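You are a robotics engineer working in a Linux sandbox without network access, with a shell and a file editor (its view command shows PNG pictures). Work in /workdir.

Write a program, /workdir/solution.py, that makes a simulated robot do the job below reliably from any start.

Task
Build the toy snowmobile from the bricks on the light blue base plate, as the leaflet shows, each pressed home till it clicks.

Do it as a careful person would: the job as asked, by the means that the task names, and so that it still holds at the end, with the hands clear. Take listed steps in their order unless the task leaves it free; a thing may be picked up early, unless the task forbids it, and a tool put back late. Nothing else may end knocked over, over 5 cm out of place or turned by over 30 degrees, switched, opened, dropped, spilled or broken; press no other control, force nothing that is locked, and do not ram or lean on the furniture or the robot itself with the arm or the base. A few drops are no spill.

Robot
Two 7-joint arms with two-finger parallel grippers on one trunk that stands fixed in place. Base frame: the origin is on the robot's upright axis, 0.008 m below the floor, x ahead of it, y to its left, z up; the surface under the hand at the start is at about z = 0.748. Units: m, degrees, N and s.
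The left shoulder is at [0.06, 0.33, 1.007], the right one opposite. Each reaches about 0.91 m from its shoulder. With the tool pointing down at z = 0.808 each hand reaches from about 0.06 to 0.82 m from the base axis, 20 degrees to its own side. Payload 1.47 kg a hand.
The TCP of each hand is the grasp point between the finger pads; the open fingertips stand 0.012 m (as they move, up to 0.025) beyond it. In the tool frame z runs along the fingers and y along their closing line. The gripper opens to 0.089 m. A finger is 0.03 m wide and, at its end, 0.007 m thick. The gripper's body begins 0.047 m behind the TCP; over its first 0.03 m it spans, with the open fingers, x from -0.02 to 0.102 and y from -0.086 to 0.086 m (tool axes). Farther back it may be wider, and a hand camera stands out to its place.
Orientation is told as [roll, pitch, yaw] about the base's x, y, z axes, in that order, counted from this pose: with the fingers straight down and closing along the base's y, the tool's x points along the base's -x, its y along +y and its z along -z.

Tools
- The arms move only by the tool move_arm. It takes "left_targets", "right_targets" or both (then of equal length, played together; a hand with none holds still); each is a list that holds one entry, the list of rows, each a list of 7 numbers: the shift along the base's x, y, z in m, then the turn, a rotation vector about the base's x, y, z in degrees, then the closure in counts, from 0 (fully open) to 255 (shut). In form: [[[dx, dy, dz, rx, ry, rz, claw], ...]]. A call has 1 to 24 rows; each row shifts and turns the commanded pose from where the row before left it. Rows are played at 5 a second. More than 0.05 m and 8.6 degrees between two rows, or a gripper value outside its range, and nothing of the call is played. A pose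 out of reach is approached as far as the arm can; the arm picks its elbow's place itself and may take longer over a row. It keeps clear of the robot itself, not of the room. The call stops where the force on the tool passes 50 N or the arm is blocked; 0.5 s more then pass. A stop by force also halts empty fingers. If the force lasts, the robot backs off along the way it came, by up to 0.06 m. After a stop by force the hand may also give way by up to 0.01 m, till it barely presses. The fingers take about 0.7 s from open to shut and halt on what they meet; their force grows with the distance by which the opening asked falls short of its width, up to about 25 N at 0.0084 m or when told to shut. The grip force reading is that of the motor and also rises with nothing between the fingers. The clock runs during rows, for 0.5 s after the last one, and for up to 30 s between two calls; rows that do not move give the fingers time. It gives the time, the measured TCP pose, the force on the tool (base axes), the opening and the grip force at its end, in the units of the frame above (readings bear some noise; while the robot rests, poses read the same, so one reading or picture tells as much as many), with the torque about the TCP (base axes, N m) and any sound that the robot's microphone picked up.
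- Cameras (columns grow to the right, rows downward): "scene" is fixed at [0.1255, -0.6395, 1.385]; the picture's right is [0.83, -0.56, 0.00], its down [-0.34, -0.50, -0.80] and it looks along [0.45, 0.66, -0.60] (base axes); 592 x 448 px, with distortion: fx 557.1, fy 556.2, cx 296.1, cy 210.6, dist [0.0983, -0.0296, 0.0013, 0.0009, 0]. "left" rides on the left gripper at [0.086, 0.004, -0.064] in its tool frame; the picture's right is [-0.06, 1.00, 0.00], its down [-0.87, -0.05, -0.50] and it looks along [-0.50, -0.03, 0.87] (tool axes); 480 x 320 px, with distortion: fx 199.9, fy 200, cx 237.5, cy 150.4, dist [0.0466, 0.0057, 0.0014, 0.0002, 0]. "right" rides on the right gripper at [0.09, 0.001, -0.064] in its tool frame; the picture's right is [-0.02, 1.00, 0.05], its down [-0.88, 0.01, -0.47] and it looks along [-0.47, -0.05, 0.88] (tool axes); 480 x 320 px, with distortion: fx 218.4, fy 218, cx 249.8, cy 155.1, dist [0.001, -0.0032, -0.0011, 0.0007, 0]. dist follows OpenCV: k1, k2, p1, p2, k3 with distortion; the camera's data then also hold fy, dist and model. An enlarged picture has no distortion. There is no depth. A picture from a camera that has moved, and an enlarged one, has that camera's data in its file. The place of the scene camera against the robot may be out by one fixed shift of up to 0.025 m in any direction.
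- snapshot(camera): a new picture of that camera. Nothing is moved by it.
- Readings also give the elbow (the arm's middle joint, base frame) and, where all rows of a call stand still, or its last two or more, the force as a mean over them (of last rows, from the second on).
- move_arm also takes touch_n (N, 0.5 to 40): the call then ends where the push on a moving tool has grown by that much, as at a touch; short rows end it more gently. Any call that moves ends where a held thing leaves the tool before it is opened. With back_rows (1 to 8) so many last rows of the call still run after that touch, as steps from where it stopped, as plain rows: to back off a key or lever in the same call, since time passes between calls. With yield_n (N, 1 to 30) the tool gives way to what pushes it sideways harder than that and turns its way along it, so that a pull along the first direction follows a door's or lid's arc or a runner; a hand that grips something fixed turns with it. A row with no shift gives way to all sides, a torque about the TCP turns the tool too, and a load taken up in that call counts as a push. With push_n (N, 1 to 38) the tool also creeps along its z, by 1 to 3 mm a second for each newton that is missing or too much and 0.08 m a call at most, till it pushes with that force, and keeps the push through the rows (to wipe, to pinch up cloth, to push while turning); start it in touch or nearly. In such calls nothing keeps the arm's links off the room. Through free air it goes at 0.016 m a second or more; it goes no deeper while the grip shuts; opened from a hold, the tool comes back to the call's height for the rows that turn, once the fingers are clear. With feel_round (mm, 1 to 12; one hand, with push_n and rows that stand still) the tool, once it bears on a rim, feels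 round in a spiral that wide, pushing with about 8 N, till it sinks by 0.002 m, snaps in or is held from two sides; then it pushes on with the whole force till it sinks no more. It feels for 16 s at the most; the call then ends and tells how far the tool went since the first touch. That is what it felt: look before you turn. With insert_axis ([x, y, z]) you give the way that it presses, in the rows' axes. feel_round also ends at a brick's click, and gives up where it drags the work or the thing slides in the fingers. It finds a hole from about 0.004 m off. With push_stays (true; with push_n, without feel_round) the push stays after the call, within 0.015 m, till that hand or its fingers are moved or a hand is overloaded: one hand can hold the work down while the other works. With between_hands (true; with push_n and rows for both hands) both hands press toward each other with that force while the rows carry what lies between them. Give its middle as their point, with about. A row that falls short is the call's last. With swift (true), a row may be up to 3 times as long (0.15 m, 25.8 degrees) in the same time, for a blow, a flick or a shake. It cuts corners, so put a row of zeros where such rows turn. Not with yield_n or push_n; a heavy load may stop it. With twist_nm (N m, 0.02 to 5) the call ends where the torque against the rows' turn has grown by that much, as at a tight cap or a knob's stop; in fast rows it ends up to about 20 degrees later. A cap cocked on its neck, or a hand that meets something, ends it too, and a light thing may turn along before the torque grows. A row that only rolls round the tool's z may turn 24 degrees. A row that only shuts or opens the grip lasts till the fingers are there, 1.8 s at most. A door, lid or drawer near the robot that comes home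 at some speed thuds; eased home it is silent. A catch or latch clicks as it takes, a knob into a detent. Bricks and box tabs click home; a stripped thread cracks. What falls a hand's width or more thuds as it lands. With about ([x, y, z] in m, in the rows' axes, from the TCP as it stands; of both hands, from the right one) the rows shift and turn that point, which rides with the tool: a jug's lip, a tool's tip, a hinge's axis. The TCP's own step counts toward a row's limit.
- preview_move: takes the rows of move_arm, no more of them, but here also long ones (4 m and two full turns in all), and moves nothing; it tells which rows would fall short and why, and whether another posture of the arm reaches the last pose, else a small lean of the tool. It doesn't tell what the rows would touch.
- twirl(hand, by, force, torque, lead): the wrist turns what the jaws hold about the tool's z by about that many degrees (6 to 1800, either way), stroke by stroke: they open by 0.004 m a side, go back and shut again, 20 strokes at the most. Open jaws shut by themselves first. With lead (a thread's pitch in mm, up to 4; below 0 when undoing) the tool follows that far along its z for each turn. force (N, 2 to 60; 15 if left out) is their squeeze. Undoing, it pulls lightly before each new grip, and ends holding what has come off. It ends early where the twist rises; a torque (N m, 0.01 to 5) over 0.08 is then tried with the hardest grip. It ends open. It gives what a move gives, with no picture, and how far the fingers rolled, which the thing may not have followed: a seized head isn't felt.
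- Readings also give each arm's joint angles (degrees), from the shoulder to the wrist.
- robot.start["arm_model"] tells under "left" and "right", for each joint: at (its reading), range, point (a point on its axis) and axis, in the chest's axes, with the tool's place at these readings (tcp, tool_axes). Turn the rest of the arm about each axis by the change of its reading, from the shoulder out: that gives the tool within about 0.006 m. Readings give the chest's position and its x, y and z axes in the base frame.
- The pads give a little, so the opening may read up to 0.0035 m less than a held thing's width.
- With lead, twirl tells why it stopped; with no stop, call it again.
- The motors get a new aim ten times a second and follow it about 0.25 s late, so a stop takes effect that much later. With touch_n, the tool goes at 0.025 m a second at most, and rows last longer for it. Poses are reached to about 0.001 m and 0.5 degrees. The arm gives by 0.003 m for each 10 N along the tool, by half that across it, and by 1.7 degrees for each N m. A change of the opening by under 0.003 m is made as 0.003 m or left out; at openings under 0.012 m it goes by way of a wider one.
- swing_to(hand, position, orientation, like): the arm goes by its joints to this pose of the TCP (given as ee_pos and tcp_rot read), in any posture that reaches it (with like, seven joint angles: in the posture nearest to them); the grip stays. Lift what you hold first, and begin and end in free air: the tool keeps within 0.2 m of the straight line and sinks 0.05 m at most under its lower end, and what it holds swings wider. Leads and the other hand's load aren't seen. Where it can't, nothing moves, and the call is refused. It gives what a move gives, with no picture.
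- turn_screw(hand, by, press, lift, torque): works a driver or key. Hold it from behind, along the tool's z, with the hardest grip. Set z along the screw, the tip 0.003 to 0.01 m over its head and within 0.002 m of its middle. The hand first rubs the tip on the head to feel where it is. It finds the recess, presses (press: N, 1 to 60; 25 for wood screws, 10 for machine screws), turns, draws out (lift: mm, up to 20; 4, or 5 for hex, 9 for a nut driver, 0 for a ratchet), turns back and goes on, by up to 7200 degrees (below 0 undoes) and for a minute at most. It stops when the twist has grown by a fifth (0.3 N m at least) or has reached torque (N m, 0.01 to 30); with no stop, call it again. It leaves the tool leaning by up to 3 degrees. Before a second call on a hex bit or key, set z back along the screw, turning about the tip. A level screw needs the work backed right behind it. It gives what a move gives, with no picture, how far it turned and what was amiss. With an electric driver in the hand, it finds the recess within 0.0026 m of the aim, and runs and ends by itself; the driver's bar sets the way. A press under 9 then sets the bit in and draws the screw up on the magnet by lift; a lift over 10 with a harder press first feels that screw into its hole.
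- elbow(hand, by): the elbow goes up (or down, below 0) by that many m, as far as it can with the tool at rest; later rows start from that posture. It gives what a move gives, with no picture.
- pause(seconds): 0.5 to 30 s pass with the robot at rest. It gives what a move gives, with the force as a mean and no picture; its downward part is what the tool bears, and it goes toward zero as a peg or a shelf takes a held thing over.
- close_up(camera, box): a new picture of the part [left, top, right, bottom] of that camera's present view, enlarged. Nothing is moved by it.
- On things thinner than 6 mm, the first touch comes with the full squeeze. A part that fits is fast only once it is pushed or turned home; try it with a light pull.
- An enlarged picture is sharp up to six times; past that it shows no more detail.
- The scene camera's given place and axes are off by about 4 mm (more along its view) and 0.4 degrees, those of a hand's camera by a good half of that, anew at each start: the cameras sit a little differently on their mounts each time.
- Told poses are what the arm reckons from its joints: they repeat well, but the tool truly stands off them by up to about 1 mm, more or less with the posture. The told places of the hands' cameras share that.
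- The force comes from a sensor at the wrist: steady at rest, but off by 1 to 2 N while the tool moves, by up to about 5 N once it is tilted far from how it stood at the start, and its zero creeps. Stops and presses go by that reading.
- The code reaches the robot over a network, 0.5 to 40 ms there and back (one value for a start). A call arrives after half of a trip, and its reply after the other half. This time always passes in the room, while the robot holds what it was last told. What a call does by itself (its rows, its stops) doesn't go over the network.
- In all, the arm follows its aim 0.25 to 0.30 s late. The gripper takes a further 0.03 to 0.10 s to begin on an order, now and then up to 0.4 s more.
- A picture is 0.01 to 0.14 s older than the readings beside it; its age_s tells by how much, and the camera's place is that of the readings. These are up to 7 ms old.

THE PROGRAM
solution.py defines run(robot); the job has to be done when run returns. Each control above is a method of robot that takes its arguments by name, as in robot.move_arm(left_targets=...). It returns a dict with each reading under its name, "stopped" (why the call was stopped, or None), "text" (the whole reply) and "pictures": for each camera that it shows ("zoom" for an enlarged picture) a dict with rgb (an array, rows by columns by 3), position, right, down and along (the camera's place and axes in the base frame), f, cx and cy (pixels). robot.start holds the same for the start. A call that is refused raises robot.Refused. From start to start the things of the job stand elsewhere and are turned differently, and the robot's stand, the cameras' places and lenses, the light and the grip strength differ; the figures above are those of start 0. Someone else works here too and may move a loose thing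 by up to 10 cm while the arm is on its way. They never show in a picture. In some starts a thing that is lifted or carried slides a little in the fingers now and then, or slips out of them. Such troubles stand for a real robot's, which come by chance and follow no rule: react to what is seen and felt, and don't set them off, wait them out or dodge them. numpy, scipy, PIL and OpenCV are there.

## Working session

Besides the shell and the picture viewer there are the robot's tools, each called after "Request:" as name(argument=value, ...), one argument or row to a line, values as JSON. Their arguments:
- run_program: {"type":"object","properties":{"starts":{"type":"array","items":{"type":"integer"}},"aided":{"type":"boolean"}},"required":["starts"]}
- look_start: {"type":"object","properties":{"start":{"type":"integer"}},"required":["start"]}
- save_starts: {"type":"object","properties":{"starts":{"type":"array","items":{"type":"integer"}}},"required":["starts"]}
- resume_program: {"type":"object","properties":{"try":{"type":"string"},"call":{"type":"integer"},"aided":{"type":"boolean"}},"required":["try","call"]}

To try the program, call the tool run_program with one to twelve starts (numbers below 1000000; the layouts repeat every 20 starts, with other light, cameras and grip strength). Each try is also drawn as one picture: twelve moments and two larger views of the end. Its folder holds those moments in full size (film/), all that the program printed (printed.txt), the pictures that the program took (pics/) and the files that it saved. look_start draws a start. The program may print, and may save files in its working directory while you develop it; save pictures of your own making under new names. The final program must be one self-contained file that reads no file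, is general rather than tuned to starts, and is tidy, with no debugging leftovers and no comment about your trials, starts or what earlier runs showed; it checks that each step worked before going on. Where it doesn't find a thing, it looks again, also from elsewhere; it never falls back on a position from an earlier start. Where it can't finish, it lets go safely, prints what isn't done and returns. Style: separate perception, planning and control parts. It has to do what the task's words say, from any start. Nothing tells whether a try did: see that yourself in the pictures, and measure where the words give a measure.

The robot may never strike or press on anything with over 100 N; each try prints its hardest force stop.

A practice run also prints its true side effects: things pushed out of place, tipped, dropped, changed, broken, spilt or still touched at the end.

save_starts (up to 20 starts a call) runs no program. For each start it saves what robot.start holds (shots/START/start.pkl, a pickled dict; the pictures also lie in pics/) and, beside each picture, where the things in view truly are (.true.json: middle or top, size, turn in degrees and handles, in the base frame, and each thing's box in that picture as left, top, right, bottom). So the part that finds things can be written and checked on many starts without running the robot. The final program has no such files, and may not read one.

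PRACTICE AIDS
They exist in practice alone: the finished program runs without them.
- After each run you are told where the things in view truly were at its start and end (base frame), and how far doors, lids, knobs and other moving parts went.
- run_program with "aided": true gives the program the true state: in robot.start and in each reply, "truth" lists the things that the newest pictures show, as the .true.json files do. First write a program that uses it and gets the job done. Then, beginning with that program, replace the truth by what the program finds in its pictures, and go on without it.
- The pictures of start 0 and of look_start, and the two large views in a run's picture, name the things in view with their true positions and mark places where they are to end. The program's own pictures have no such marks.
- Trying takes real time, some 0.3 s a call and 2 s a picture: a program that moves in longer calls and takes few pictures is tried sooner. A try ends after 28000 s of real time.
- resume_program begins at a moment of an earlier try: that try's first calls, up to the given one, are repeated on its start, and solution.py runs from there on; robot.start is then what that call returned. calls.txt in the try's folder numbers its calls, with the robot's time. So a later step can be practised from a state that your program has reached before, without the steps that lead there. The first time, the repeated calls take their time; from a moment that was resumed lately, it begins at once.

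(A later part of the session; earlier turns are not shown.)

```bash
cd /workdir && cat src/g_plan.py
```

```text
# ---------------------------------------------------------------------------------------------------------------
# Planning: what is where, what an arm can reach, and how to take and put a brick
# ---------------------------------------------------------------------------------------------------------------

HOVER = 35 * MM


class Trouble(Exception):
    """A step did not work out."""


@dataclass(eq=False)
class Brick:
    kind: Kind
    pose: np.ndarray

    @property
    def hull(self):
        return self.kind.hull.placed(self.pose)

    @property
    def middle(self):
        return carry(self.pose, self.kind.middle)

    @property
    def skin(self):
        return carry(self.pose, self.kind.skin)


@dataclass
class World:
    """The table's height and rim, the poses of the base plate and the leaflet, and what is built and what is not."""
    table: float = None
    rim: np.ndarray = None
    plate: np.ndarray = None
    board: np.ndarray = None
    built: list = field(default_factory=list)
    loose: list = field(default_factory=list)
    clutter: list = field(default_factory=list)

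    def model(self):
        return [Brick(BASE, self.plate)] + [Brick(place.kind, self.plate @ place.pose) for place in self.built]

    def solids(self, without=None):
        bricks = [brick.hull for brick in self.model() + self.loose if brick is not without]
        return bricks + [BOARD.placed(self.board).grown(7 * MM)]

    def open_places(self):
        return [place for place in LEAFLET if place not in self.built]

    def missing(self):
        """The kinds that are still needed, but of which no loose brick is known."""
        needed = Counter(place.kind for place in self.open_places())
        return list(needed - Counter(brick.kind for brick in self.loose))

    def on_model(self, brick):
        return np.any(BASE.solid.gap(carry(inverse(self.plate), brick.skin) * [1, 1, 0] + LAYER / 2 * UP) < -2 * MM)

    def allows(self, brick):
        """Tells whether a brick can lie like this: sunk into nothing, and borne by something."""
        others = self.model() + self.loose
        body = carry(brick.pose, brick.kind.skin[brick.kind.solid.gap(brick.kind.skin) < 0.1 * MM])
        sunk = -Obstacles([other.kind.solid.placed(other.pose) for other in others]).gaps(np.vstack([body, brick.middle]))
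        over_table = brick.hull.corners[:, 2].min() - self.table
        return (sunk.max() < 2 * MM and sunk[-1] < 0 and over_table > -3 * MM
                and min(over_table, Obstacles(self.solids() + self.clutter).gaps(brick.skin).min()) < 4 * MM)

    def free_spots(self, radius, without=None):
        """Points on the table that have this much room round them."""
        spots = np.array([(x, y, self.table) for x in np.arange(0.3, 0.72, 0.02) for y in np.arange(-0.42, 0.43, 0.02)
                          if cv2.pointPolygonTest(self.rim, (x, y), True) > radius + 0.01])
        return spots[Obstacles(self.solids(without) + self.clutter).gaps(spots + 3 * MM * UP) > radius]


class Obstacles:
    def __init__(self, solids, floor=-np.inf):
        self.solids, self.floor = solids, floor

    def gaps(self, points):
        return np.min([solid.gap(points) for solid in self.solids], axis=0)

    def admit(self, points, margin):
        """Tells whether all points keep over the floor, and this far from the solids."""
        near = (solid.gap(points[points[:, 2] < solid.corners[:, 2].max() + margin + 0.01]) for solid in self.solids)
        return points[:, 2].min() > self.floor and all(gaps.min(initial=1) > margin for gaps in near)


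@dataclass(eq=False)
class Limb:
    """The build of one arm: its side (1 is left), its shoulder, and its camera in the hand's frame."""
    sense: int
    shoulder: np.ndarray
    lens: View
    WRIST_HEIGHT, WRIST_OFFSET, SHORTEST, LONGEST, GIRTH = 0.247, 0.076, 0.165, 0.643, 0.075

    def inward(self, point):
        """The level direction from a point toward the shoulder."""
        return unit((self.shoulder - point) * [1, 1, 0])

    def wrist(self, hand):
        top = carry(hand, self.WRIST_HEIGHT * UP)
        outward = top - self.shoulder
        return top - self.WRIST_OFFSET * unit(outward - (outward @ hand[:3, 2]) * hand[:3, 2])

    def slack(self, hand):
        """By how much the arm could still stretch, or fold, beyond this pose of the hand."""
        span = np.linalg.norm(self.wrist(hand) - self.shoulder)
        return min(self.LONGEST - span, span - self.SHORTEST)

    def easy_yaw(self, hand):
        """The hand's yaw at this place when the wrist is midway between its stops."""
        return np.degrees(np.arctan2(*(hand[:3, 3] - self.shoulder)[1::-1])) + 180 * self.sense

    def winding(self, hand):
        return wrap(yaw_of(hand) - self.easy_yaw(hand))

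    def turning(self, start, end):
        """How far the wrist turns between two poses."""
        return abs(self.winding(end) - self.winding(start))

    def strain(self, hand):
        """How awkward a pose is: across the robot's middle, near the wrist's stop, or nearly out of reach."""
        return (3 * max(0, -self.sense * hand[1, 3]) + max(0, abs(self.winding(hand)) - 160) / 20
                + 20 * max(0, 0.025 - self.slack(hand)))

    def points(self, opening):
        return hand_points(round(opening, 3), tuple(self.lens.eye.round(3)))

    def fits(self, hand, opening, obstacles, margin=MM):
        return (self.slack(hand) > 0 and self.sense * hand[1, 3] > -0.24 and hand[:3, 2] @ self.inward(hand[:3, 3]) < 0.72
                and self.wrist(hand)[2] > obstacles.floor + self.GIRTH
                and obstacles.admit(carry(hand, self.points(opening)), margin))

    def way(self, start, yaw, goals, stride):
        """Poses along straight lines through the goals; yaw is that at the start, counted past full turns."""
        poses = []
        for goal in goals:
            easy, direct = self.easy_yaw(goal), yaw + wrap(yaw_of(goal) - yaw)
            shift = goal[:3, 3] - start[:3, 3]
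            slight = abs(direct - yaw) < 10 and np.linalg.norm(shift[:2]) < 0.05
            last = direct if slight or abs(direct - easy) < 180 else easy + wrap(direct - easy)
            first_lean, last_lean = (twist_of(pose_at(yaw=-yaw_of(pose)) @ pose)[3:] for pose in (start, goal))
            turn = abs(last - yaw) + np.degrees(np.linalg.norm(last_lean - first_lean))
            count = int(max(np.linalg.norm(shift) / stride, turn / 8)) + 1
            poses += [pose_at(*(start[:3, 3] + part * shift), yaw + part * (last - yaw))
                      @ pose_from_twist(np.r_[0, 0, 0, first_lean + part * (last_lean - first_lean)])
                      for part in np.arange(1, count + 1) / count]
            start, yaw = goal, last
        return poses

    def route(self, start, yaw, goal, points, obstacles, margin):
        """Waypoints that take these points of the hand and its load over everything, and not higher than that."""
        detours = [(lift, pull) for lift in np.arange(0, 0.3, 0.008) for pull in (0, 0.06, 0.13, 0.2)]
        for lift, pull in sorted(detours, key=lambda detour: detour[0] + 0.3 * detour[1]):
            level = min(start[2, 3], goal[2, 3]) + lift
            first, last = (shifted(pose, max(0, level - pose[2, 3]) * UP) for pose in (start, goal))
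            between = [shifted(levelled(pose) if tilt_of(pose) > 35 else pose, pull * self.inward(pose[:3, 3]))
                       for pose in (first, last) if pull or tilt_of(pose) > 35]
            goals = [first, *between, last]
            if (all(self.slack(pose) > -4 * MM for pose in goals)
                    and all(obstacles.admit(carry(pose, points), margin) for pose in self.way(first, yaw, goals, 0.015))):
                return [*goals, goal]
        return None

    def viewpoints(self, corners, height, obstacles):
        """Poses of the open hand, at this height over some points, from which its camera has all of them in view."""
        middle = corners.mean(axis=0)
        for yaw in range(0, 360, 15):
            for pull in np.arange(0, 0.3, 0.02):
                hand = pose_at(*(middle + pull * self.inward(middle) + height * UP), yaw)
                if (self.slack(hand) > 0.01 and self.lens.frames(self.lens.project(carry(inverse(hand), corners))).all()
                        and self.fits(hand, WIDEST, obstacles, 15 * MM)):
                    yield hand
                    break


@dataclass
class Grasp:
    """A brick's pose in the hand, its width between the pads, and how wide they open to go round it."""
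    hold: np.ndarray
    width: float
    opening: float
    shallow: bool
    cost: float

    @property
    def square(self):
        """Tells whether the brick is held upright and by its middle, as it has to be for pressing it on."""
        return tilt_of(self.hold) < 5 and abs(self.hold[0, 3]) < 11 * MM


@dataclass
class Move:
    """An arm takes a brick in this grasp and brings it to a goal, which is its seat or else a spot on the table."""
    limb: Limb
    brick: Brick
    grasp: Grasp
    goal: np.ndarray
    final: bool


@dataclass
class Slide:
    """An arm sets its fingertips on a brick or the base plate, with the hand in this pose, and draws it along."""
    limb: Limb
    brick: Brick
    hand: np.ndarray
    shift: np.ndarray


def grasps_of(brick, leans):
    """All ways to pinch two opposite sides of a brick, with the hand leaning along them."""
    kind, up = brick.kind, brick.pose[2, :3]
    for axis, way in product(range(3), (1, -1)):
        across, width = way * np.eye(3)[axis], np.ptp(kind.hull.corners[:, axis])
        if abs(across @ up) > 0.6 or width > WIDEST - 10 * MM:
            continue
        along = unit(np.cross(across, up))
        centre = np.where(np.arange(3) == axis, kind.hull.corners[:, axis].min() + width / 2, kind.middle)
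        frame = pose_from(np.c_[along, across, np.cross(along, across)], centre)
        body, hull = (carry(inverse(frame), solid.corners) for solid in (kind.solid, kind.hull))
        by_lip = kind.sloped and axis == 0
        face = body[kind.solid.corners[:, 0] > 0] if by_lip else body
        shallow = np.ptp(face[:, 2]) < 12 * MM
        lowest = max(hull[:, 2].min() + (1.7 if shallow else 3.5) * MM, body[:, 2].max() - 26 * MM)
        heights = np.arange(lowest, max(face[:, 2].max() - (3.5 if shallow else 6) * MM, lowest + MM), 4 * MM)
        slides = [slide for slide in MM * np.array([0, -8, 8, -20, 20, -36, 36])
                  if abs(slide) < np.ptp(body[:, 0]) / 2 - 3 * MM
                  and face[:, 0].min() - 9 * MM < slide < face[:, 0].max() + 9 * MM]
        for lean, slide, height, room in product(leans, slides, heights, (8 * MM, 3.5 * MM)):
            cost = (abs(lean) / 15 + abs(slide) / (10 * MM) + (height - lowest) / (6 * MM) + 0.7 * (room < 5 * MM)
                    + 1.2 * (width > kind.size[1] + MM) + 2 * by_lip + 2 * (axis == 2) + 3 * abs(across @ up))
            yield Grasp(inverse(hand_on(frame @ pose_at(slide, 0, height), lean, width)), width, width + 2 * room,
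                        shallow, cost)


def toppled(heights, lean):
    """The lean to which a brick falls from this one, given the height of its middle at each degree of lean."""
    while True:
        lower = min((lean, lean - 1, lean + 1), key=lambda angle: heights[angle % 360])
        if lower == lean:
            return lean
        lean = lower


class Planner:
    """Chooses moves. The more setbacks there have been, the more it varies its choice."""
    RELEASE = 8 * MM
    LEANS = (0, -12, 12, -22, 22, -32, 32, 45, 60)

    def __init__(self, world, limbs, setbacks=0):
        self.world, self.limbs = world, limbs
        self.spread, self.chance = min(0.5 * max(0, setbacks - 1), 2), np.random.default_rng(setbacks)

    def obstacles(self, without=None, more=()):
        return Obstacles([*self.world.solids(without), *more], self.world.table - 2 * MM)

    def after(self, brick, pose):
        """The brick in another pose, and the world in which it lies there."""
        laid = Brick(brick.kind, pose)
        return laid, replace(self.world, loose=[laid if other is brick else other for other in self.world.loose])

    def takes(self, brick, leans, wanted=lambda grasp: True):
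        """The arms and grasps with which a brick can be taken where it lies, the best first."""
        obstacles = self.obstacles(brick)
        options = [(limb, replace(grasp, cost=grasp.cost + self.chance.uniform(0, self.spread)),
                    brick.pose @ inverse(grasp.hold))
                   for grasp in grasps_of(brick, leans) if wanted(grasp) for limb in self.limbs]
        options.sort(key=lambda option: option[1].cost + option[0].strain(option[2]))
        return ((limb, grasp) for limb, grasp, hand in options
                if all(limb.fits(pose, grasp.opening, obstacles) for pose in (hand, drawn_off(hand, HOVER))))

    def seatings(self, limb, grasp, place, obstacles):
        """The poses, alike by the brick's symmetry, in which an arm can set it on its studs in this grasp."""
        seats = [self.world.plate @ place.pose @ pose_at(yaw=turn) for turn in range(0, 360, place.kind.period)]
        return [seat for seat in seats if limb.fits(shifted(seat @ inverse(grasp.hold), STUD_HEIGHT * UP),
                                                    grasp.width + self.RELEASE, obstacles, 0.5 * MM)]

    def straight_home(self, brick, place, worst=np.inf):
        """The best move that takes a brick to its seat without setting it down in between."""
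        obstacles, options = self.obstacles(brick), []
        for limb, grasp in self.takes(brick, [0], lambda grasp: grasp.square and grasp.cost < worst):
            start = brick.pose @ inverse(grasp.hold)
            if options and grasp.cost + limb.strain(start) > min(cost for cost, _ in options):
                break
            for seat in self.seatings(limb, grasp, place, obstacles):
                end = seat @ inverse(grasp.hold)
                crosswise = abs(end[:3, 1] @ (self.world.plate @ place.pose)[:3, 0])
                cost = grasp.cost + limb.strain(start) + limb.strain(end) + limb.turning(start, end) / 900
                options.append((cost + 0.3 * crosswise, Move(limb, brick, grasp, seat, True)))
        return min(options, key=lambda option: option[0])[1] if options else None

    def lay_down(self, limb, brick, grasp, turn, gap=0.0, useful=lambda pose: True):
        """A move that brings a brick, turned like this but for its yaw, this gap over a free spot where it is of use."""
        obstacles, rest = self.obstacles(brick, self.world.clutter), shifted(brick.kind.resting(turn), gap * UP)
        start = brick.pose @ inverse(grasp.hold)
        spots = self.world.free_spots(brick.kind.size[0] / 2 + (35 if turn[2, 2] > 0.9 else 50) * MM, brick)
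        goals = [pose_at(*spot, yaw) @ rest for spot in spots for yaw in range(0, 360, 30)]

        def cost(goal):
            hand = goal @ inverse(grasp.hold)
            way = np.linalg.norm(goal[:3, 3] - brick.middle) + np.linalg.norm(goal[:3, 3] - self.world.plate[:3, 3])
            return 4 * way + 2 * limb.strain(hand) + limb.turning(start, hand) / 900 + self.chance.uniform(0, self.spread)

        for goal in sorted(goals, key=cost)[:1500]:
            if limb.fits(goal @ inverse(grasp.hold), grasp.width + 2 * self.RELEASE, obstacles, 12 * MM) and useful(goal):
                return Move(limb, brick, grasp, goal, False)
        return None

    def relay(self, brick, place):
        """A move to a spot from which an upright brick can go straight home."""
        def useful(pose):
            if all(limb.slack(pose_at(*pose[:3, 3])) < 0.03 for limb in placers):
                return False
            laid, world = self.after(brick, pose)
            move = Planner(world, placers).straight_home(laid, place)
            return move is not None and move.grasp.cost + move.limb.strain(pose @ inverse(move.grasp.hold)) < 0.5

        if tilt_of(brick.pose) > 25:
            return None
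        placers = [limb for limb in self.limbs if self.can_seat(limb, place)]
        moves = (self.lay_down(limb, brick, grasp, levelled(brick.pose)[:3, :3], useful=useful)
                 for limb, grasp in islice(self.takes(brick, self.LEANS), 4))
        return next(filter(None, moves), None)

    def lay_upright(self, brick):
        """A move that lays a brick on a free spot, as nearly upright as the hand's lean and its own toppling can make it."""
        kind, options = brick.kind, []
        ups = np.array([leaning(lean)[2, :3] for lean in range(360)])
        for limb, grasp in self.takes(brick, self.LEANS):
            feet = (carry(grasp.hold, kind.hull.corners) @ ups.T).min(axis=0)
            heights = ups @ carry(grasp.hold, kind.middle) - feet
            taking = 0.3 * grasp.cost + limb.strain(brick.pose @ inverse(grasp.hold))
            for lean in range(-50, 66, 5):
                gap = max(0, feet[lean] + MM - (limb.points(grasp.width) @ ups[lean]).min())
                if gap < 12 * MM:
                    ends = [toppled(heights, lean + doubt) for doubt in (0, -8, 8)]
                    tilt = max(tilt_of(leaning(end) @ grasp.hold) for end in ends)
                    cost = taking + tilt / 20 + abs(ends[0] - lean) / 40 + gap / (4 * MM) + abs(lean) / 70
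                    options.append((cost, limb, grasp, lean, gap))
        moves = (self.lay_down(limb, brick, grasp, (leaning(lean) @ grasp.hold)[:3, :3], gap)
                 for _, limb, grasp, lean, gap in sorted(options, key=lambda option: option[0])[:12])
        return next(filter(None, moves), None)

    def slide_clear(self, brick):
        """A slide that draws a brick on the table away from what keeps the fingers off it."""
        obstacles = self.obstacles(brick)
        shifts = [carry(pose_at(yaw=yaw), [40 * MM, 0, 0]) for yaw in range(0, 360, 20)]
        for shift in sorted(shifts, key=lambda shift: -obstacles.gaps(brick.skin + shift).min()):
            laid, world = self.after(brick, shifted(brick.pose, shift))
            if (all(obstacles.admit(brick.skin + part * shift, -MM) for part in (0.3, 0.6, 1))
                    and any(Planner(world, self.limbs).takes(laid, self.LEANS))):
                return self.touch_on(brick, self.limbs, shift, self.LEANS[:-1])
        return None

    def can_seat(self, limb, place, spare=0.0):
        """Tells whether an arm gets to a seat with this much to spare, both in reach and beside the leaflet."""
        board = Obstacles([BOARD.placed(self.world.board).grown(7 * MM + spare)])
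        hands = [self.world.plate @ place.pose @ pose_at(z=0.03, yaw=turn) for turn in (0, 180)]
        return any(limb.slack(shifted(hand, HOVER * UP)) > spare and limb.fits(hand, 40 * MM, board) for hand in hands)

    def building_site(self):
        """The base plate's pose, either way round while it is bare, and the least shift that brings all seats in reach."""
        world = self.world
        plates = [world.plate @ pose_at(yaw=turn) for turn in ((0,) if world.built else (0, 180))]
        ways = [limb.inward(world.plate[:3, 3]) for limb in self.limbs] + [-world.board[:3, 0]]
        for length in np.arange(0, 0.16, 0.005):
            spare, options = (12 if length else 2 if world.built else 8) * MM, []
            for plate, way in product(plates, ways):
                there = Planner(replace(world, plate=shifted(plate, length * way)), self.limbs)
                able = [sum(there.can_seat(limb, place, spare) for limb in self.limbs) for place in world.open_places()]
                if all(able):
                    options.append((sum(able), plate, length * way))
            if options:
                return max(options, key=lambda option: option[0])[1:]
        raise Trouble("the base plate is out of reach")

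    def touch_on(self, brick, limbs, shift=np.zeros(3), leans=(0,)):
        """A slide with the shut fingertips on a bare part of a brick's top, as near its middle as they can be, or None."""
        top = brick.hull.corners[:, 2].max()
        points = carry(brick.pose, brick.kind.studs) if tilt_of(brick.pose) < 5 else [brick.middle]
        options = [(limb, hand_on(pose_at(*point[:2], top, yaw_of(brick.pose) + turn), lean, 0),
                    np.hypot(*(point - brick.middle)[:2]) / 0.16 + abs(lean) / 15 + 0.2 * (turn % 90 > 0))
                   for limb in limbs for point in points for turn in range(0, 360, 45) for lean in leans]
        obstacles = self.obstacles()
        for limb, hand, _ in sorted(options, key=lambda option: option[0].strain(option[1]) + option[2]):
            if limb.slack(hand) > 8 * MM and limb.fits(shifted(hand, 4 * MM * UP), 0, obstacles, 2 * MM):
                return Slide(limb, brick, hand, shift)
        return None

    def fetch_plate(self, shift):
        """The slide that shifts the base plate, or before that a move that takes a brick out of its way."""
        world = self.world
        way = [BASE.hull.placed(shifted(world.plate, part * shift)).grown(15 * MM) for part in (0.5, 1)]
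        aside = Planner(replace(world, clutter=world.clutter + way), self.limbs)
        moves = (aside.lay_upright(brick) for brick in world.loose if Obstacles(way).gaps(brick.skin).min() < 0)
        return next(filter(None, moves), None) or self.touch_on(world.model()[0], self.limbs, shift, self.LEANS[:-1])

    def away_from_neighbours(self, place):
        """The direction, in the model, that leads away from the bricks right beside a seat; zero if there are none."""
        points = carry(place.pose, place.kind.skin)
        return unit(sum((unit(place.pose[:3, 3] - other.pose[:3, 3]) for other in self.world.built
                         if other.layer == place.layer and other.kind.solid.placed(other.pose).gap(points).min() < MM),
                        np.zeros(3)))

    def pressing_point(self, place, along):
        """The point on a brick's studs, in the model, this far along it from the middle of the studs that bear it."""
        studs = np.vstack([carry(brick.pose, brick.kind.studs) for brick in self.world.model()])
        studs = carry(inverse(self.world.plate @ place.pose), studs)
        middle = studs[place.kind.solid.gap(studs) < 0].mean(axis=0) + [along, 0, 0]
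        return carry(place.pose, middle.clip(place.kind.studs.min(axis=0), place.kind.studs.max(axis=0)))

    def moves_for(self, place, shift):
        """Moves that bring a brick to a place, or else nearer to getting there, the best first; None for each that fails.

        shift is what the base plate needs to come in reach. A brick that lies on the model is seen to before any other.
        """
        world = self.world
        strays = [brick for brick in world.loose if world.on_model(brick)]
        bricks = sorted((brick for brick in strays or world.loose if brick.kind == place.kind),
                        key=lambda brick: apart(brick.pose, world.plate @ place.pose)[0])
        if shift.any() and not strays:
            yield self.fetch_plate(shift)
        yield from (self.straight_home(brick, place, worst=1.6) for brick in bricks)
        yield from (self.relay(brick, place) for brick in bricks)
        yield from (self.straight_home(brick, place) for brick in bricks)
        yield from (self.lay_upright(brick) for brick in strays or bricks)
        yield from (self.slide_clear(brick) for brick in strays or bricks)

    def next_move(self, place, shift):
        move = next(filter(None, self.moves_for(place, shift)), None)
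        if move is None:
            raise Trouble(f"no {place.kind.name} can be seen and taken")
        return move
```

```bash
cd /workdir && cat src/m_control.py src/n_look.py
```

```text
# ---------------------------------------------------------------------------------------------------------------
# Control: one arm with its gripper and its camera
# ---------------------------------------------------------------------------------------------------------------

def camera_pose(shot):
    left, _, right = np.linalg.svd(np.c_[shot["right"], shot["down"], shot["along"]])
    return pose_from(left @ right, shot["position"])


class Ear:
    """Counts the bricks that were heard to click home and not to pop off again; booked is the part accounted for."""

    def __init__(self):
        self.home = self.booked = 0

    @property
    def clicked(self):
        return self.home > self.booked

    def note(self, reading):
        heard = str(reading.get("heard"))
        self.home += heard.count("click") - heard.count("pop")
        self.booked = min(self.booked, self.home)

    def book(self):
        self.booked = self.home


class Arm:
    """Keeps the commanded pose (aim), its yaw counted past full turns, and the newest readings of one arm."""
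    JOINT_STIFFNESS = np.array([1140, 1140, 760, 760, 760, 610, 610])
    WRIST_GIVE = 0.33 * MM
    OUT_OF_REACH, EMPTIED = "out of reach", "left the tool"

    def __init__(self, robot, side, ear):
        self.robot, self.side, self.ear, self.reading = robot, side, ear, robot.start
        self.aim, self.claw, self.halt, self.calibrated = self.pose, 0, None, False
        shot = robot.start["pictures"][side]
        self.mount, self.correction = inverse(self.pose) @ camera_pose(shot), np.eye(4)
        self.limb = Limb(1 if side == "left" else -1,
                         np.add(robot.start["chest position"], robot.start["arm_model"][side]["point"][0]),
                         View(shot["rgb"], self.mount, shot["f"], np.array([shot["cx"], shot["cy"]])))
        self.yaw = self.wound_yaw()

    @property
    def pose(self):
        turn = Rotation.from_euler("xyz", self.reading[f"{self.side}_tcp_rot"], degrees=True)
        return pose_from(turn.as_matrix(), self.reading[f"{self.side}_ee_pos"])

    @property
    def joints(self):
        return self.reading[f"{self.side}_joint angles"]

    @property
    def opening(self):
        return self.reading[f"{self.side}_grip_width"]

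    @property
    def twisted(self):
        """Tells whether the elbow has swung far from upright, which takes the shoulder toward its stops."""
        return abs(self.joints[2]) > 30

    @property
    def cramped(self):
        """Tells whether a joint is near a stop; for the last one, the elbow can make up."""
        low, high = np.array(self.robot.start["arm_model"][self.side]["range"][:-1]).T
        return np.minimum(self.joints[:-1] - low, high - self.joints[:-1]).min() < 5

    def wound_yaw(self):
        about = self.limb.easy_yaw(self.aim) + self.limb.sense * self.joints[-1]
        return about + wrap(yaw_of(self.aim) - about)

    def straighten(self):
        """Swings the elbow upright round the hand, which has to point down and stand in free air."""
        limb, easy = self.limb, self.limb.easy_yaw(self.aim)
        like = [180 - limb.sense * easy, 0, 0, 120, 0, 60, limb.sense * (self.yaw - easy)]
        for _ in range(2):
            try:
                self.reading = self.robot.swing_to(hand=self.side, position=self.aim[:3, 3].tolist(),
                                                   orientation=[0.0, 0.0, yaw_of(self.aim)], like=list(map(float, like)))
                self.aim, self.yaw = levelled(self.aim), self.wound_yaw()
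                return
            except self.robot.Refused:
                self.reading = self.robot.elbow(hand=self.side, by=0.2)

    def play(self, poses, **options):
        """Plays poses as rows, in the tenths of a millimetre that the robot keeps; tells whether all of them ran."""
        rows, aims = [], [self.aim]
        for pose in poses:
            shift = np.round(pose[:3, 3] - aims[-1][:3, 3], 4)
            turn = np.round(np.degrees(twist_of(pose @ inverse(aims[-1]))[3:]), 1)
            rows.append([*map(float, shift), *map(float, turn), self.claw])
            aims.append(nudged(aims[-1], np.r_[shift, np.radians(turn)]))
        yaws = np.unwrap([self.yaw, *map(yaw_of, aims[1:])], period=360)
        self.reading = self.robot.move_arm(**{f"{self.side}_targets": [rows]}, **options)
        self.ear.note(self.reading)
        here, reached = self.pose, len(poses)
        unloaded = np.linalg.norm(self.reading[f"{self.side}_contact_force"]) < 2.5
        short = self.OUT_OF_REACH in self.reading["text"] or (unloaded and apart(here, aims[-1])[0] > 4.5 * MM)
        stopped = self.halt = self.reading["stopped"] or (self.OUT_OF_REACH if short else None)
        if stopped:
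            reached = np.argmin([np.dot(apart(aim, here), (1, MM)) for aim in aims])
        self.aim = aims[reached]
        if stopped and "row's line" in stopped:
            line = unit(aims[-1][:3, 3] - aims[0][:3, 3])
            self.aim = shifted(self.aim, line * (line @ (here - self.aim)[:3, 3]))
        elif stopped:
            self.aim = here
        self.yaw = yaws[reached] + wrap(yaw_of(self.aim) - yaws[reached])
        return not stopped

    def go(self, *goals, opening=None, stride=0.035, rest=2, **options):
        """Moves along straight lines through the goals and comes to rest; tells whether nothing stopped it."""
        if opening is not None:
            self.claw = int(np.clip(round(255 * (1 - opening / WIDEST)), 0, 255))
        poses = self.limb.way(self.aim, self.yaw, goals, stride)
        poses += poses[-1:] * rest
        return all(self.play(poses[first:first + 24], **options) for first in range(0, len(poses), 24))

    def feel(self, goal, force=2.5, stride=MM):
        """Moves slowly along a straight line; tells whether it ended at a touch."""
        for _ in range(2):
            if self.go(goal, stride=stride, rest=0, touch_n=force):
                return False
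            if self.halt != self.OUT_OF_REACH and self.EMPTIED not in self.halt:
                return True
        raise Trouble(f"the {self.side} hand was stopped: {self.halt}")

    def grip(self, opening):
        for _ in range(3):
            if self.go(self.aim, opening=opening, rest=0):
                return

    def rise(self, height):
        goal = shifted(self.aim, height * UP)
        return any(self.go(goal, stride=0.015) for _ in range(3))

    def give(self):
        """The shift and turn by which the hand yields to one newton from below, in its present posture."""
        model, link, joints = self.robot.start["arm_model"][self.side], np.eye(4), []
        for axis, point, start, now in zip(model["axis"], model["point"], model["at"], self.joints):
            joints.append((link[:3, :3] @ axis, carry(link, point)))
            turn = pose_from_twist(np.r_[point, np.radians(now - start) * np.array(axis)])
            link = link @ turn @ pose_at(*-np.array(point))
        tool = carry(link, model["tcp"])
        jacobian = np.array([np.r_[np.cross(axis, tool - point), axis] for axis, point in joints]).T
        return jacobian @ (jacobian[2] / self.JOINT_STIFFNESS) + np.r_[UP * self.WRIST_GIVE, 0, 0, 0]

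    def press(self, forces):
        """From a touch, pushes down with growing force till one step past a click, and eases off.

        The aim is set against the way the arm yields, so that the push does not drag the work sideways.
        """
        touch, give = self.pose, self.give()
        for force in forces:
            last = self.ear.clicked
            if not self.go(nudged(touch, -force * give), stride=2 * MM, rest=0) or last:
                break
        self.go(pose_from(touch[:3, :3], self.pose[:3, 3]), stride=5 * MM, rest=0)

    def press_at(self, point, forces):
        """From above a point, presses on it with the shut fingertips."""
        hand = hand_on(pose_at(*point, yaw_of(self.aim)), 0, 0)
        self.grip(0)
        self.go(shifted(hand, (STUD_HEIGHT + 3 * MM) * UP), stride=10 * MM, rest=0)
        if self.feel(shifted(hand, -3 * MM * UP)):
            self.press(forces)
        self.rise(20 * MM)
        self.grip(50 * MM)

    def picture(self, box=None):
        """An undistorted picture of a box of the camera's view, or of all of it."""
        box = (0, 0, *self.limb.lens.rgb.shape[1::-1]) if box is None else box
        shot = self.robot.close_up(camera=self.side, box=[int(round(value)) for value in box])["pictures"]["zoom"]
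        hand = camera_pose(shot) @ inverse(self.mount)
        return View(np.ascontiguousarray(shot["rgb"]), hand @ self.correction @ self.mount, shot["f"],
                    np.array([shot["cx"], shot["cy"]]), [solid.placed(hand) for solid in finger_solids(self.opening)])

    def hand_in(self, view):
        """The hand's pose when it took this picture."""
        return view.camera @ inverse(self.correction @ self.mount)

    def look_at(self, points, margin=8 * MM):
        """A picture that is enlarged to show these points and a margin round them."""
        lens, local = self.limb.lens, carry(inverse(self.pose @ self.correction), points)
        size = np.array(lens.rgb.shape[1::-1], float)
        pixels = lens.project(local).clip(0, size)
        extent = np.ptp(pixels, axis=0) + 2 * margin * lens.pixels_per_metre(local.mean(axis=0))
        half = size / 2 * np.clip((extent / size).max(), 1 / 6, 1)
        middle = np.clip((pixels.min(axis=0) + pixels.max(axis=0)) / 2, half, size - half)
        return self.picture([*(middle - half), *(middle + half)])


# ---------------------------------------------------------------------------------------------------------------
# Control: moving the two arms about, and looking
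# ---------------------------------------------------------------------------------------------------------------

class Crew:
    """Both arms; one works while the other waits at its own side."""
    PARK, FREE_AIR = (0.3, 0.45, 1.02), (0.5, 0.3, 0.98)

    def __init__(self, robot, world):
        self.world, self.ear = world, Ear()
        self.arms = [Arm(robot, side, self.ear) for side in ("left", "right")]

    def arm_of(self, limb):
        return next(arm for arm in self.arms if arm.limb is limb)

    @staticmethod
    def at_side(arm, place):
        """A pose of the hand at this place on its own side, with the wrist well off its stops."""
        goal = pose_at(place[0], place[1] * arm.limb.sense, place[2])
        return goal @ pose_at(yaw=arm.limb.easy_yaw(goal) + np.clip(arm.yaw - arm.limb.easy_yaw(arm.aim), -140, 140))

    def park(self, arm):
        goal = self.at_side(arm, self.PARK)
        if apart(arm.aim, goal)[0] > 0.01:
            self.move(arm, goal)

    def travel(self, arm, goal, opening=None, load=None):
        """Brings a hand to a pose in free air, after the other one has made room."""
        for other in self.arms:
            if other is not arm:
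                self.park(other)
        self.move(arm, goal, opening, load)

    def move(self, arm, goal, opening=None, load=None):
        """Brings a hand to a pose in a good posture; load are points of what it holds, in its own frame."""
        for straighten in (arm.twisted and load is None, True):
            if straighten and self.follow_route(arm, self.at_side(arm, self.FREE_AIR), opening, load):
                arm.straighten()
            if self.follow_route(arm, goal, opening, load) and (straighten or not arm.cramped):
                return
        raise Trouble(f"the {arm.side} hand fell short of its goal")

    def follow_route(self, arm, goal, opening, load):
        """Moves a hand over everything to a pose; tells whether that is in reach."""
        points = np.vstack([arm.limb.points(width) for width in (arm.opening, opening) if width is not None]
                           + ([] if load is None else [load]))
        for _ in range(2):
            goals = [goal]
            if self.world.board is not None:
                obstacles = Obstacles(self.world.solids() + self.world.clutter, self.world.table + 8 * MM)
                routes = (arm.limb.route(arm.aim, arm.yaw, goal, points, obstacles, margin) for margin in (12 * MM, 0))
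                goals = next(filter(None, routes), None)
            if goals is None:
                raise Trouble(f"there is no free way for the {arm.side} hand")
            if arm.go(*goals, opening=opening):
                return True
            if arm.halt != arm.OUT_OF_REACH and not (arm.EMPTIED in arm.halt and load is None):
                raise Trouble(f"the {arm.side} hand was stopped on its way: {arm.halt}")
        return False


class Lookout:
    """Points the hands' cameras and keeps the world up to date."""
    ROUGH_TABLE = 0.745
    STATIONS = [(0.38, 0.24), (0.6, 0.18), (0.5, 0.38), (0.68, 0.3), (0.3, 0.16)]
    STATION_HEIGHT = 1.07
    CROSS = np.array([[1, 0, 0], [-1, 0, 0], [0, 1, 0], [0, -1, 0]])

    def __init__(self, crew, world):
        self.crew, self.world = crew, world

    def stations(self):
        """Brings the hands to one high place after another; gives each arm with its wide picture."""
        for x, y in self.STATIONS:
            for arm in sorted(self.crew.arms, key=lambda arm: arm.limb.sense * arm.aim[1, 3]):
                goal = pose_at(x, arm.limb.sense * y, self.STATION_HEIGHT)
                yaw = arm.limb.sense * max(0, arm.limb.sense * arm.limb.easy_yaw(goal) - 160)
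                self.crew.move(arm, goal @ pose_at(yaw=yaw), WIDEST)
                yield arm, arm.picture()

    def circle(self, arm, corners, height, parts, load=None):
        """Brings a hand to views of some points, at these parts of the way round that it can go; gives way at each."""
        limb = arm.limb
        hands = sorted(limb.viewpoints(corners, height, Obstacles(self.world.solids())),
                       key=lambda hand: limb.sense * limb.winding(hand))
        for part in parts if hands else ():
            self.crew.travel(arm, hands[int(part * len(hands))], WIDEST if load is None else None, load)
            yield

    def get_bearings(self):
        """Finds the base plate and by it the table's height, then the leaflet and the table's rim."""
        world, views = self.world, []
        for arm, view in self.stations():
            views.append(view)
            if self.find_plate(arm, Overview(view, world.table or self.ROUGH_TABLE), FREE):
                world.table = world.plate[2, 3]
            if len(views) >= 4 and world.plate is not None:
                overviews = [Overview(view, world.table) for view in views]
                board = find_board(overviews)
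                if board.support > 0.2:
                    world.board = board.pose
                    world.rim = cv2.convexHull(np.vstack([overview.rim for overview in overviews]).astype(np.float32))
                    return
        raise Trouble("the base plate or the leaflet is not to be seen")

    def find_plate(self, arm, overview, leeway=LEVEL):
        """Looks for the base plate all over a wide picture; gives the enlarged picture that shows it, or None."""
        view = overview.view
        for guess in overview.plate_guesses():
            heights = overview.height + MM * np.array([0, -5, 5, -10, 10, -15, 15, -20] if leeway is FREE else [0])
            turns = [flip + turn for flip in (0, 180)[:1 + bool(self.world.built)] for turn in (0, -1.5, 1.5, -3, 3)]
            guesses = [pose_at(*view.on_level(view.project(guess[:3, 3]), height), yaw_of(guess) + turn)
                       for height in heights for turn in turns]
            shown = self.measure_plate(arm, guesses, view.blockers, leeway)
            if shown:
                return shown
        return None

    def measure_plate(self, arm, guesses=None, blockers=(), leeway=LEVEL):
        """Finds the base plate with what is built on it, by default near its last pose; gives the picture, or None."""
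        world = self.world
        guesses = guesses or [levelled(world.plate) @ pose_at(yaw=turn) for turn in (0, -1.5, 1.5, -3, 3, -4.5, 4.5)]
        shape = model_shape(tuple(world.built))
        view = arm.look_at(carry(guesses[0], np.vstack([solid.corners for solid in shape.solids])))
        view.blockers += blockers
        fit = locate_plate(shape, view, guesses, leeway)
        if fit.support < 0.5 or fit.outline < 0.45 or fit.count < 250:
            return None
        flipped = world.plate is not None and not world.built and apart(fit.pose, world.plate)[1] > 90
        world.plate = fit.pose @ pose_at(yaw=180 * flipped)
        return view

    def follow_plate(self, arm, kind, hold):
        """With a brick in the hand, looks from higher up for the base plate round its last place."""
        corners = carry(self.world.plate, 1.3 * BASE.solid.corners)
        for _ in self.circle(arm, corners, 0.22, (0.5, 0.2, 0.8), carry(hold, kind.skin)):
            view = arm.picture()
            view.blockers.append(kind.hull.placed(arm.pose @ hold))
            if self.measure_plate(arm, blockers=view.blockers) or self.find_plate(arm, Overview(view, self.world.table)):
                return

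    def calibrate(self, arm):
        """Looks at the base plate from several sides, and so finds how the camera truly sits on the hand."""
        world, sights = self.world, []
        for height, parts in ((0.26, (0.06,)), (0.11, (0.06, 0.33, 0.6, 0.86))):
            for _ in self.circle(arm, carry(world.plate, BASE.solid.corners), height, parts):
                view = self.measure_plate(arm, leeway=FREE)
                if not view:
                    raise Trouble("the base plate is not where it was")
                sights.append((arm.hand_in(view), inverse(view.camera) @ world.plate))
        if len(sights) >= 4:
            correction, plate, misfit = fit_camera(sights, arm.mount, world.plate, world.table)
            if misfit > 3 * MM:
                raise Trouble("the base plate moved while it was measured")
            arm.correction, world.plate = correction, plate
            self.feel_height(arm)
        arm.calibrated = True

    def feel_height(self, arm):
        """Touches the base plate's studs, as pictures cannot tell how high the camera sits on the hand."""
        world = self.world
        touch = Planner(world, [arm.limb]).touch_on(world.model()[0], [arm.limb])
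        if touch is None:
            return
        self.crew.travel(arm, shifted(touch.hand, 14 * MM * UP), 0)
        touched = self.measure_plate(arm) and arm.feel(shifted(touch.hand, -8 * MM * UP))
        table = arm.pose[2, 3] - tip_depth(0) - STUD_HEIGHT - LAYER
        arm.rise(15 * MM)
        if not touched or abs(table - world.plate[2, 3]) > 8 * MM:
            raise Trouble("the base plate is not where it was")
        arm.correction = pose_at(z=table - world.plate[2, 3]) @ arm.correction
        world.plate[2, 3] = world.table = table

    def look_round(self, wanted, near, doubted=False):
        """Goes from station to station till the base plate and all bricks that are still needed are found afresh.

        A wanted brick that does not plainly lie on the table, or that is doubted, is searched for from near a point on.
        """
        world, plate_seen, sightings, searched = self.world, False, [], []
        world.loose, world.clutter = [], []

        def spots():
            return [spot for overview, covered in sightings for spot in overview.spots(world.solids(), covered)]

        for count, (arm, view) in enumerate(self.stations(), 1):
            overview = Overview(view, world.table)
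            shown = self.measure_plate(arm) or (not plate_seen and self.find_plate(arm, overview))
            plate_seen |= bool(shown)
            covered = covered_studs(model_shape(tuple(world.built)), shown, world.plate) if shown else np.zeros((0, 3))
            sightings.append((overview, covered))
            self.study(arm, overview, 50 if count <= 4 else 62)
            if plate_seen and count == 4 and doubted:
                self.look_closer(wanted, overview.wood_tint)
            if plate_seen and count in (4, 2 * len(self.STATIONS)):
                self.search(wanted, sorted(spots(), key=lambda spot: np.linalg.norm(spot[0] - near)), searched,
                            overview.wood_tint)
            if plate_seen and not world.missing() and (count >= 4 or not doubted):
                break
        world.clutter = [Solid.box(middle - [radius, radius, 8 * MM], middle + [radius, radius, 30 * MM])
                         for overview, _ in sightings for middle, radius in overview.spots(world.solids())]
        if not plate_seen:
            raise Trouble("the base plate is not to be seen")

    def study(self, arm, overview, steepest):
        """Enlarges each spot of a wide picture that nothing known accounts for, and tries to recognise it."""
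        world, passed = self.world, []
        while True:
            spots = [(middle, radius) for middle, radius in overview.spots(world.solids())
                     if unit(overview.view.eye - middle)[2] > np.cos(np.radians(steepest))
                     and all(np.linalg.norm(middle - other) > 6 * MM for other in passed)]
            if not spots or not world.missing():
                return
            middle, radius = spots[0]
            passed.append(middle)
            found = recognise(arm.look_at(middle + radius * self.CROSS), middle, radius, world.missing(), world.table,
                              overview.wood_tint)
            if found and world.allows(Brick(found[0], found[1].pose)):
                world.loose.append(Brick(found[0], found[1].pose))

    def look_closer(self, kind, wood_tint):
        """Examines the loose bricks of a kind, and forgets those that turn out not to be there."""
        for brick in [brick for brick in self.world.loose if brick.kind == kind]:
            self.world.loose.remove(brick)
            self.examine(kind, brick.middle, kind.size[0] / 2, wood_tint)

    def search(self, kind, spots, searched, wood_tint):
        """Examines the first few spots that have not been searched yet, for as long as a brick of this kind is missing."""
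        fresh = (spot for spot in spots if all(np.linalg.norm(spot[0] - other) > 25 * MM for other in searched))
        for middle, radius in islice(fresh, 6):
            if kind in self.world.missing():
                searched.append(middle)
                self.examine(kind, middle, radius, wood_tint)

    def examine(self, kind, middle, radius, wood_tint):
        """Looks at a spot from three sides for a brick of this kind, however it lies and whatever it lies on."""
        world, reach = self.world, min(radius, 35 * MM) + 20 * MM
        arm = max(self.crew.arms, key=lambda arm: arm.limb.sense * middle[1])
        field = middle + (reach + kind.size[0] / 4) * self.CROSS
        views = [arm.look_at(field) for _ in self.circle(arm, field, 0.24, (0.15, 0.5, 0.85))]
        if not views:
            return
        top = max([world.table] + [brick.hull.corners[:, 2].max() for brick in world.model() + world.loose
                                   if np.hypot(*(brick.skin - middle)[:, :2].T).min() < reach])
        known = [(model_shape(tuple(world.built)), world.plate)] + [(shape_of(b.kind), b.pose) for b in world.loose]
        fits = find_stray(views, kind, middle, reach, np.arange(world.table + 14 * MM, top + 24 * MM, 22 * MM), known,
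                          wood_tint, lambda pose: world.allows(Brick(kind, pose)))
        if fits:
            world.loose.append(Brick(kind, max(fits, key=lambda fit: fit.evidence).pose))

    def measure_brick(self, arm, brick):
        """Takes the pose of a loose brick anew from close by."""
        view = arm.look_at(brick.hull.corners, 12 * MM)
        view.blockers += [other.kind.solid.placed(other.pose).grown(-MM)
                          for other in self.world.model() + self.world.loose if other is not brick]
        guesses = [nudged(brick.pose, np.r_[0, 0, 0, np.radians(turn) * UP]) for turn in (-4, 0, 4)]
        fit = locate(shape_of(brick.kind), view, guesses, 10 * MM, LEVEL, tries=3)
        if fit.support < 0.5:
            fit = fit_shape(shape_of(brick.kind), [view], fit.pose, 2 * MM, LOOSE)
        if fit.support < 0.47 or fit.outline < 0.47:
            raise Trouble(f"the {brick.kind.name} is not where it was")
        brick.pose = fit.pose

    def measure_hold(self, arm, kind, hold):
        """The pose of a brick in the hand, where it may have slid or tipped since it had this hold, or None."""
        view = arm.look_at(carry(arm.pose @ hold, kind.hull.corners))
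        guesses = [nudged(hold, np.array([0, 0, slide * MM, 0, np.radians(tip), 0]))
                   for slide in (3, 0, -3, -6, -10) for tip in (-20, -12, -5, 0, 5, 12, 20)]
        fit = locate(shape_of(kind, MM), view.within(arm.hand_in(view)), guesses, 8 * MM, PINCHED, tries=4)
        return inverse(arm.pose) @ arm.hand_in(view) @ fit.pose if fit.support > 0.4 else None

    def measure_on_seat(self, arm, place):
        """The pose, told from its seat, of a brick that has been left there, or None."""
        world, kind = self.world, place.kind
        raised = [world.plate @ shifted(place.pose, height * UP) for height in (0, STUD_HEIGHT)]
        if not self.measure_plate(arm, blockers=[kind.hull.placed(pose).grown(MM) for pose in raised]):
            return None
        seat = world.plate @ place.pose
        view = arm.look_at(carry(seat, kind.hull.corners))
        view.blockers += [brick.kind.solid.placed(brick.pose).grown(-0.5 * MM) for brick in world.model()]
        guesses = [seat @ pose_at(z=height, yaw=turn) for height in (0, STUD_HEIGHT) for turn in (-3, 0, 3)]
        fit = locate(shape_of(kind, MM), view, guesses, 6 * MM, NEARLY_LEVEL, tries=4)
        return inverse(seat) @ fit.pose if fit.support > 0.4 else None
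```

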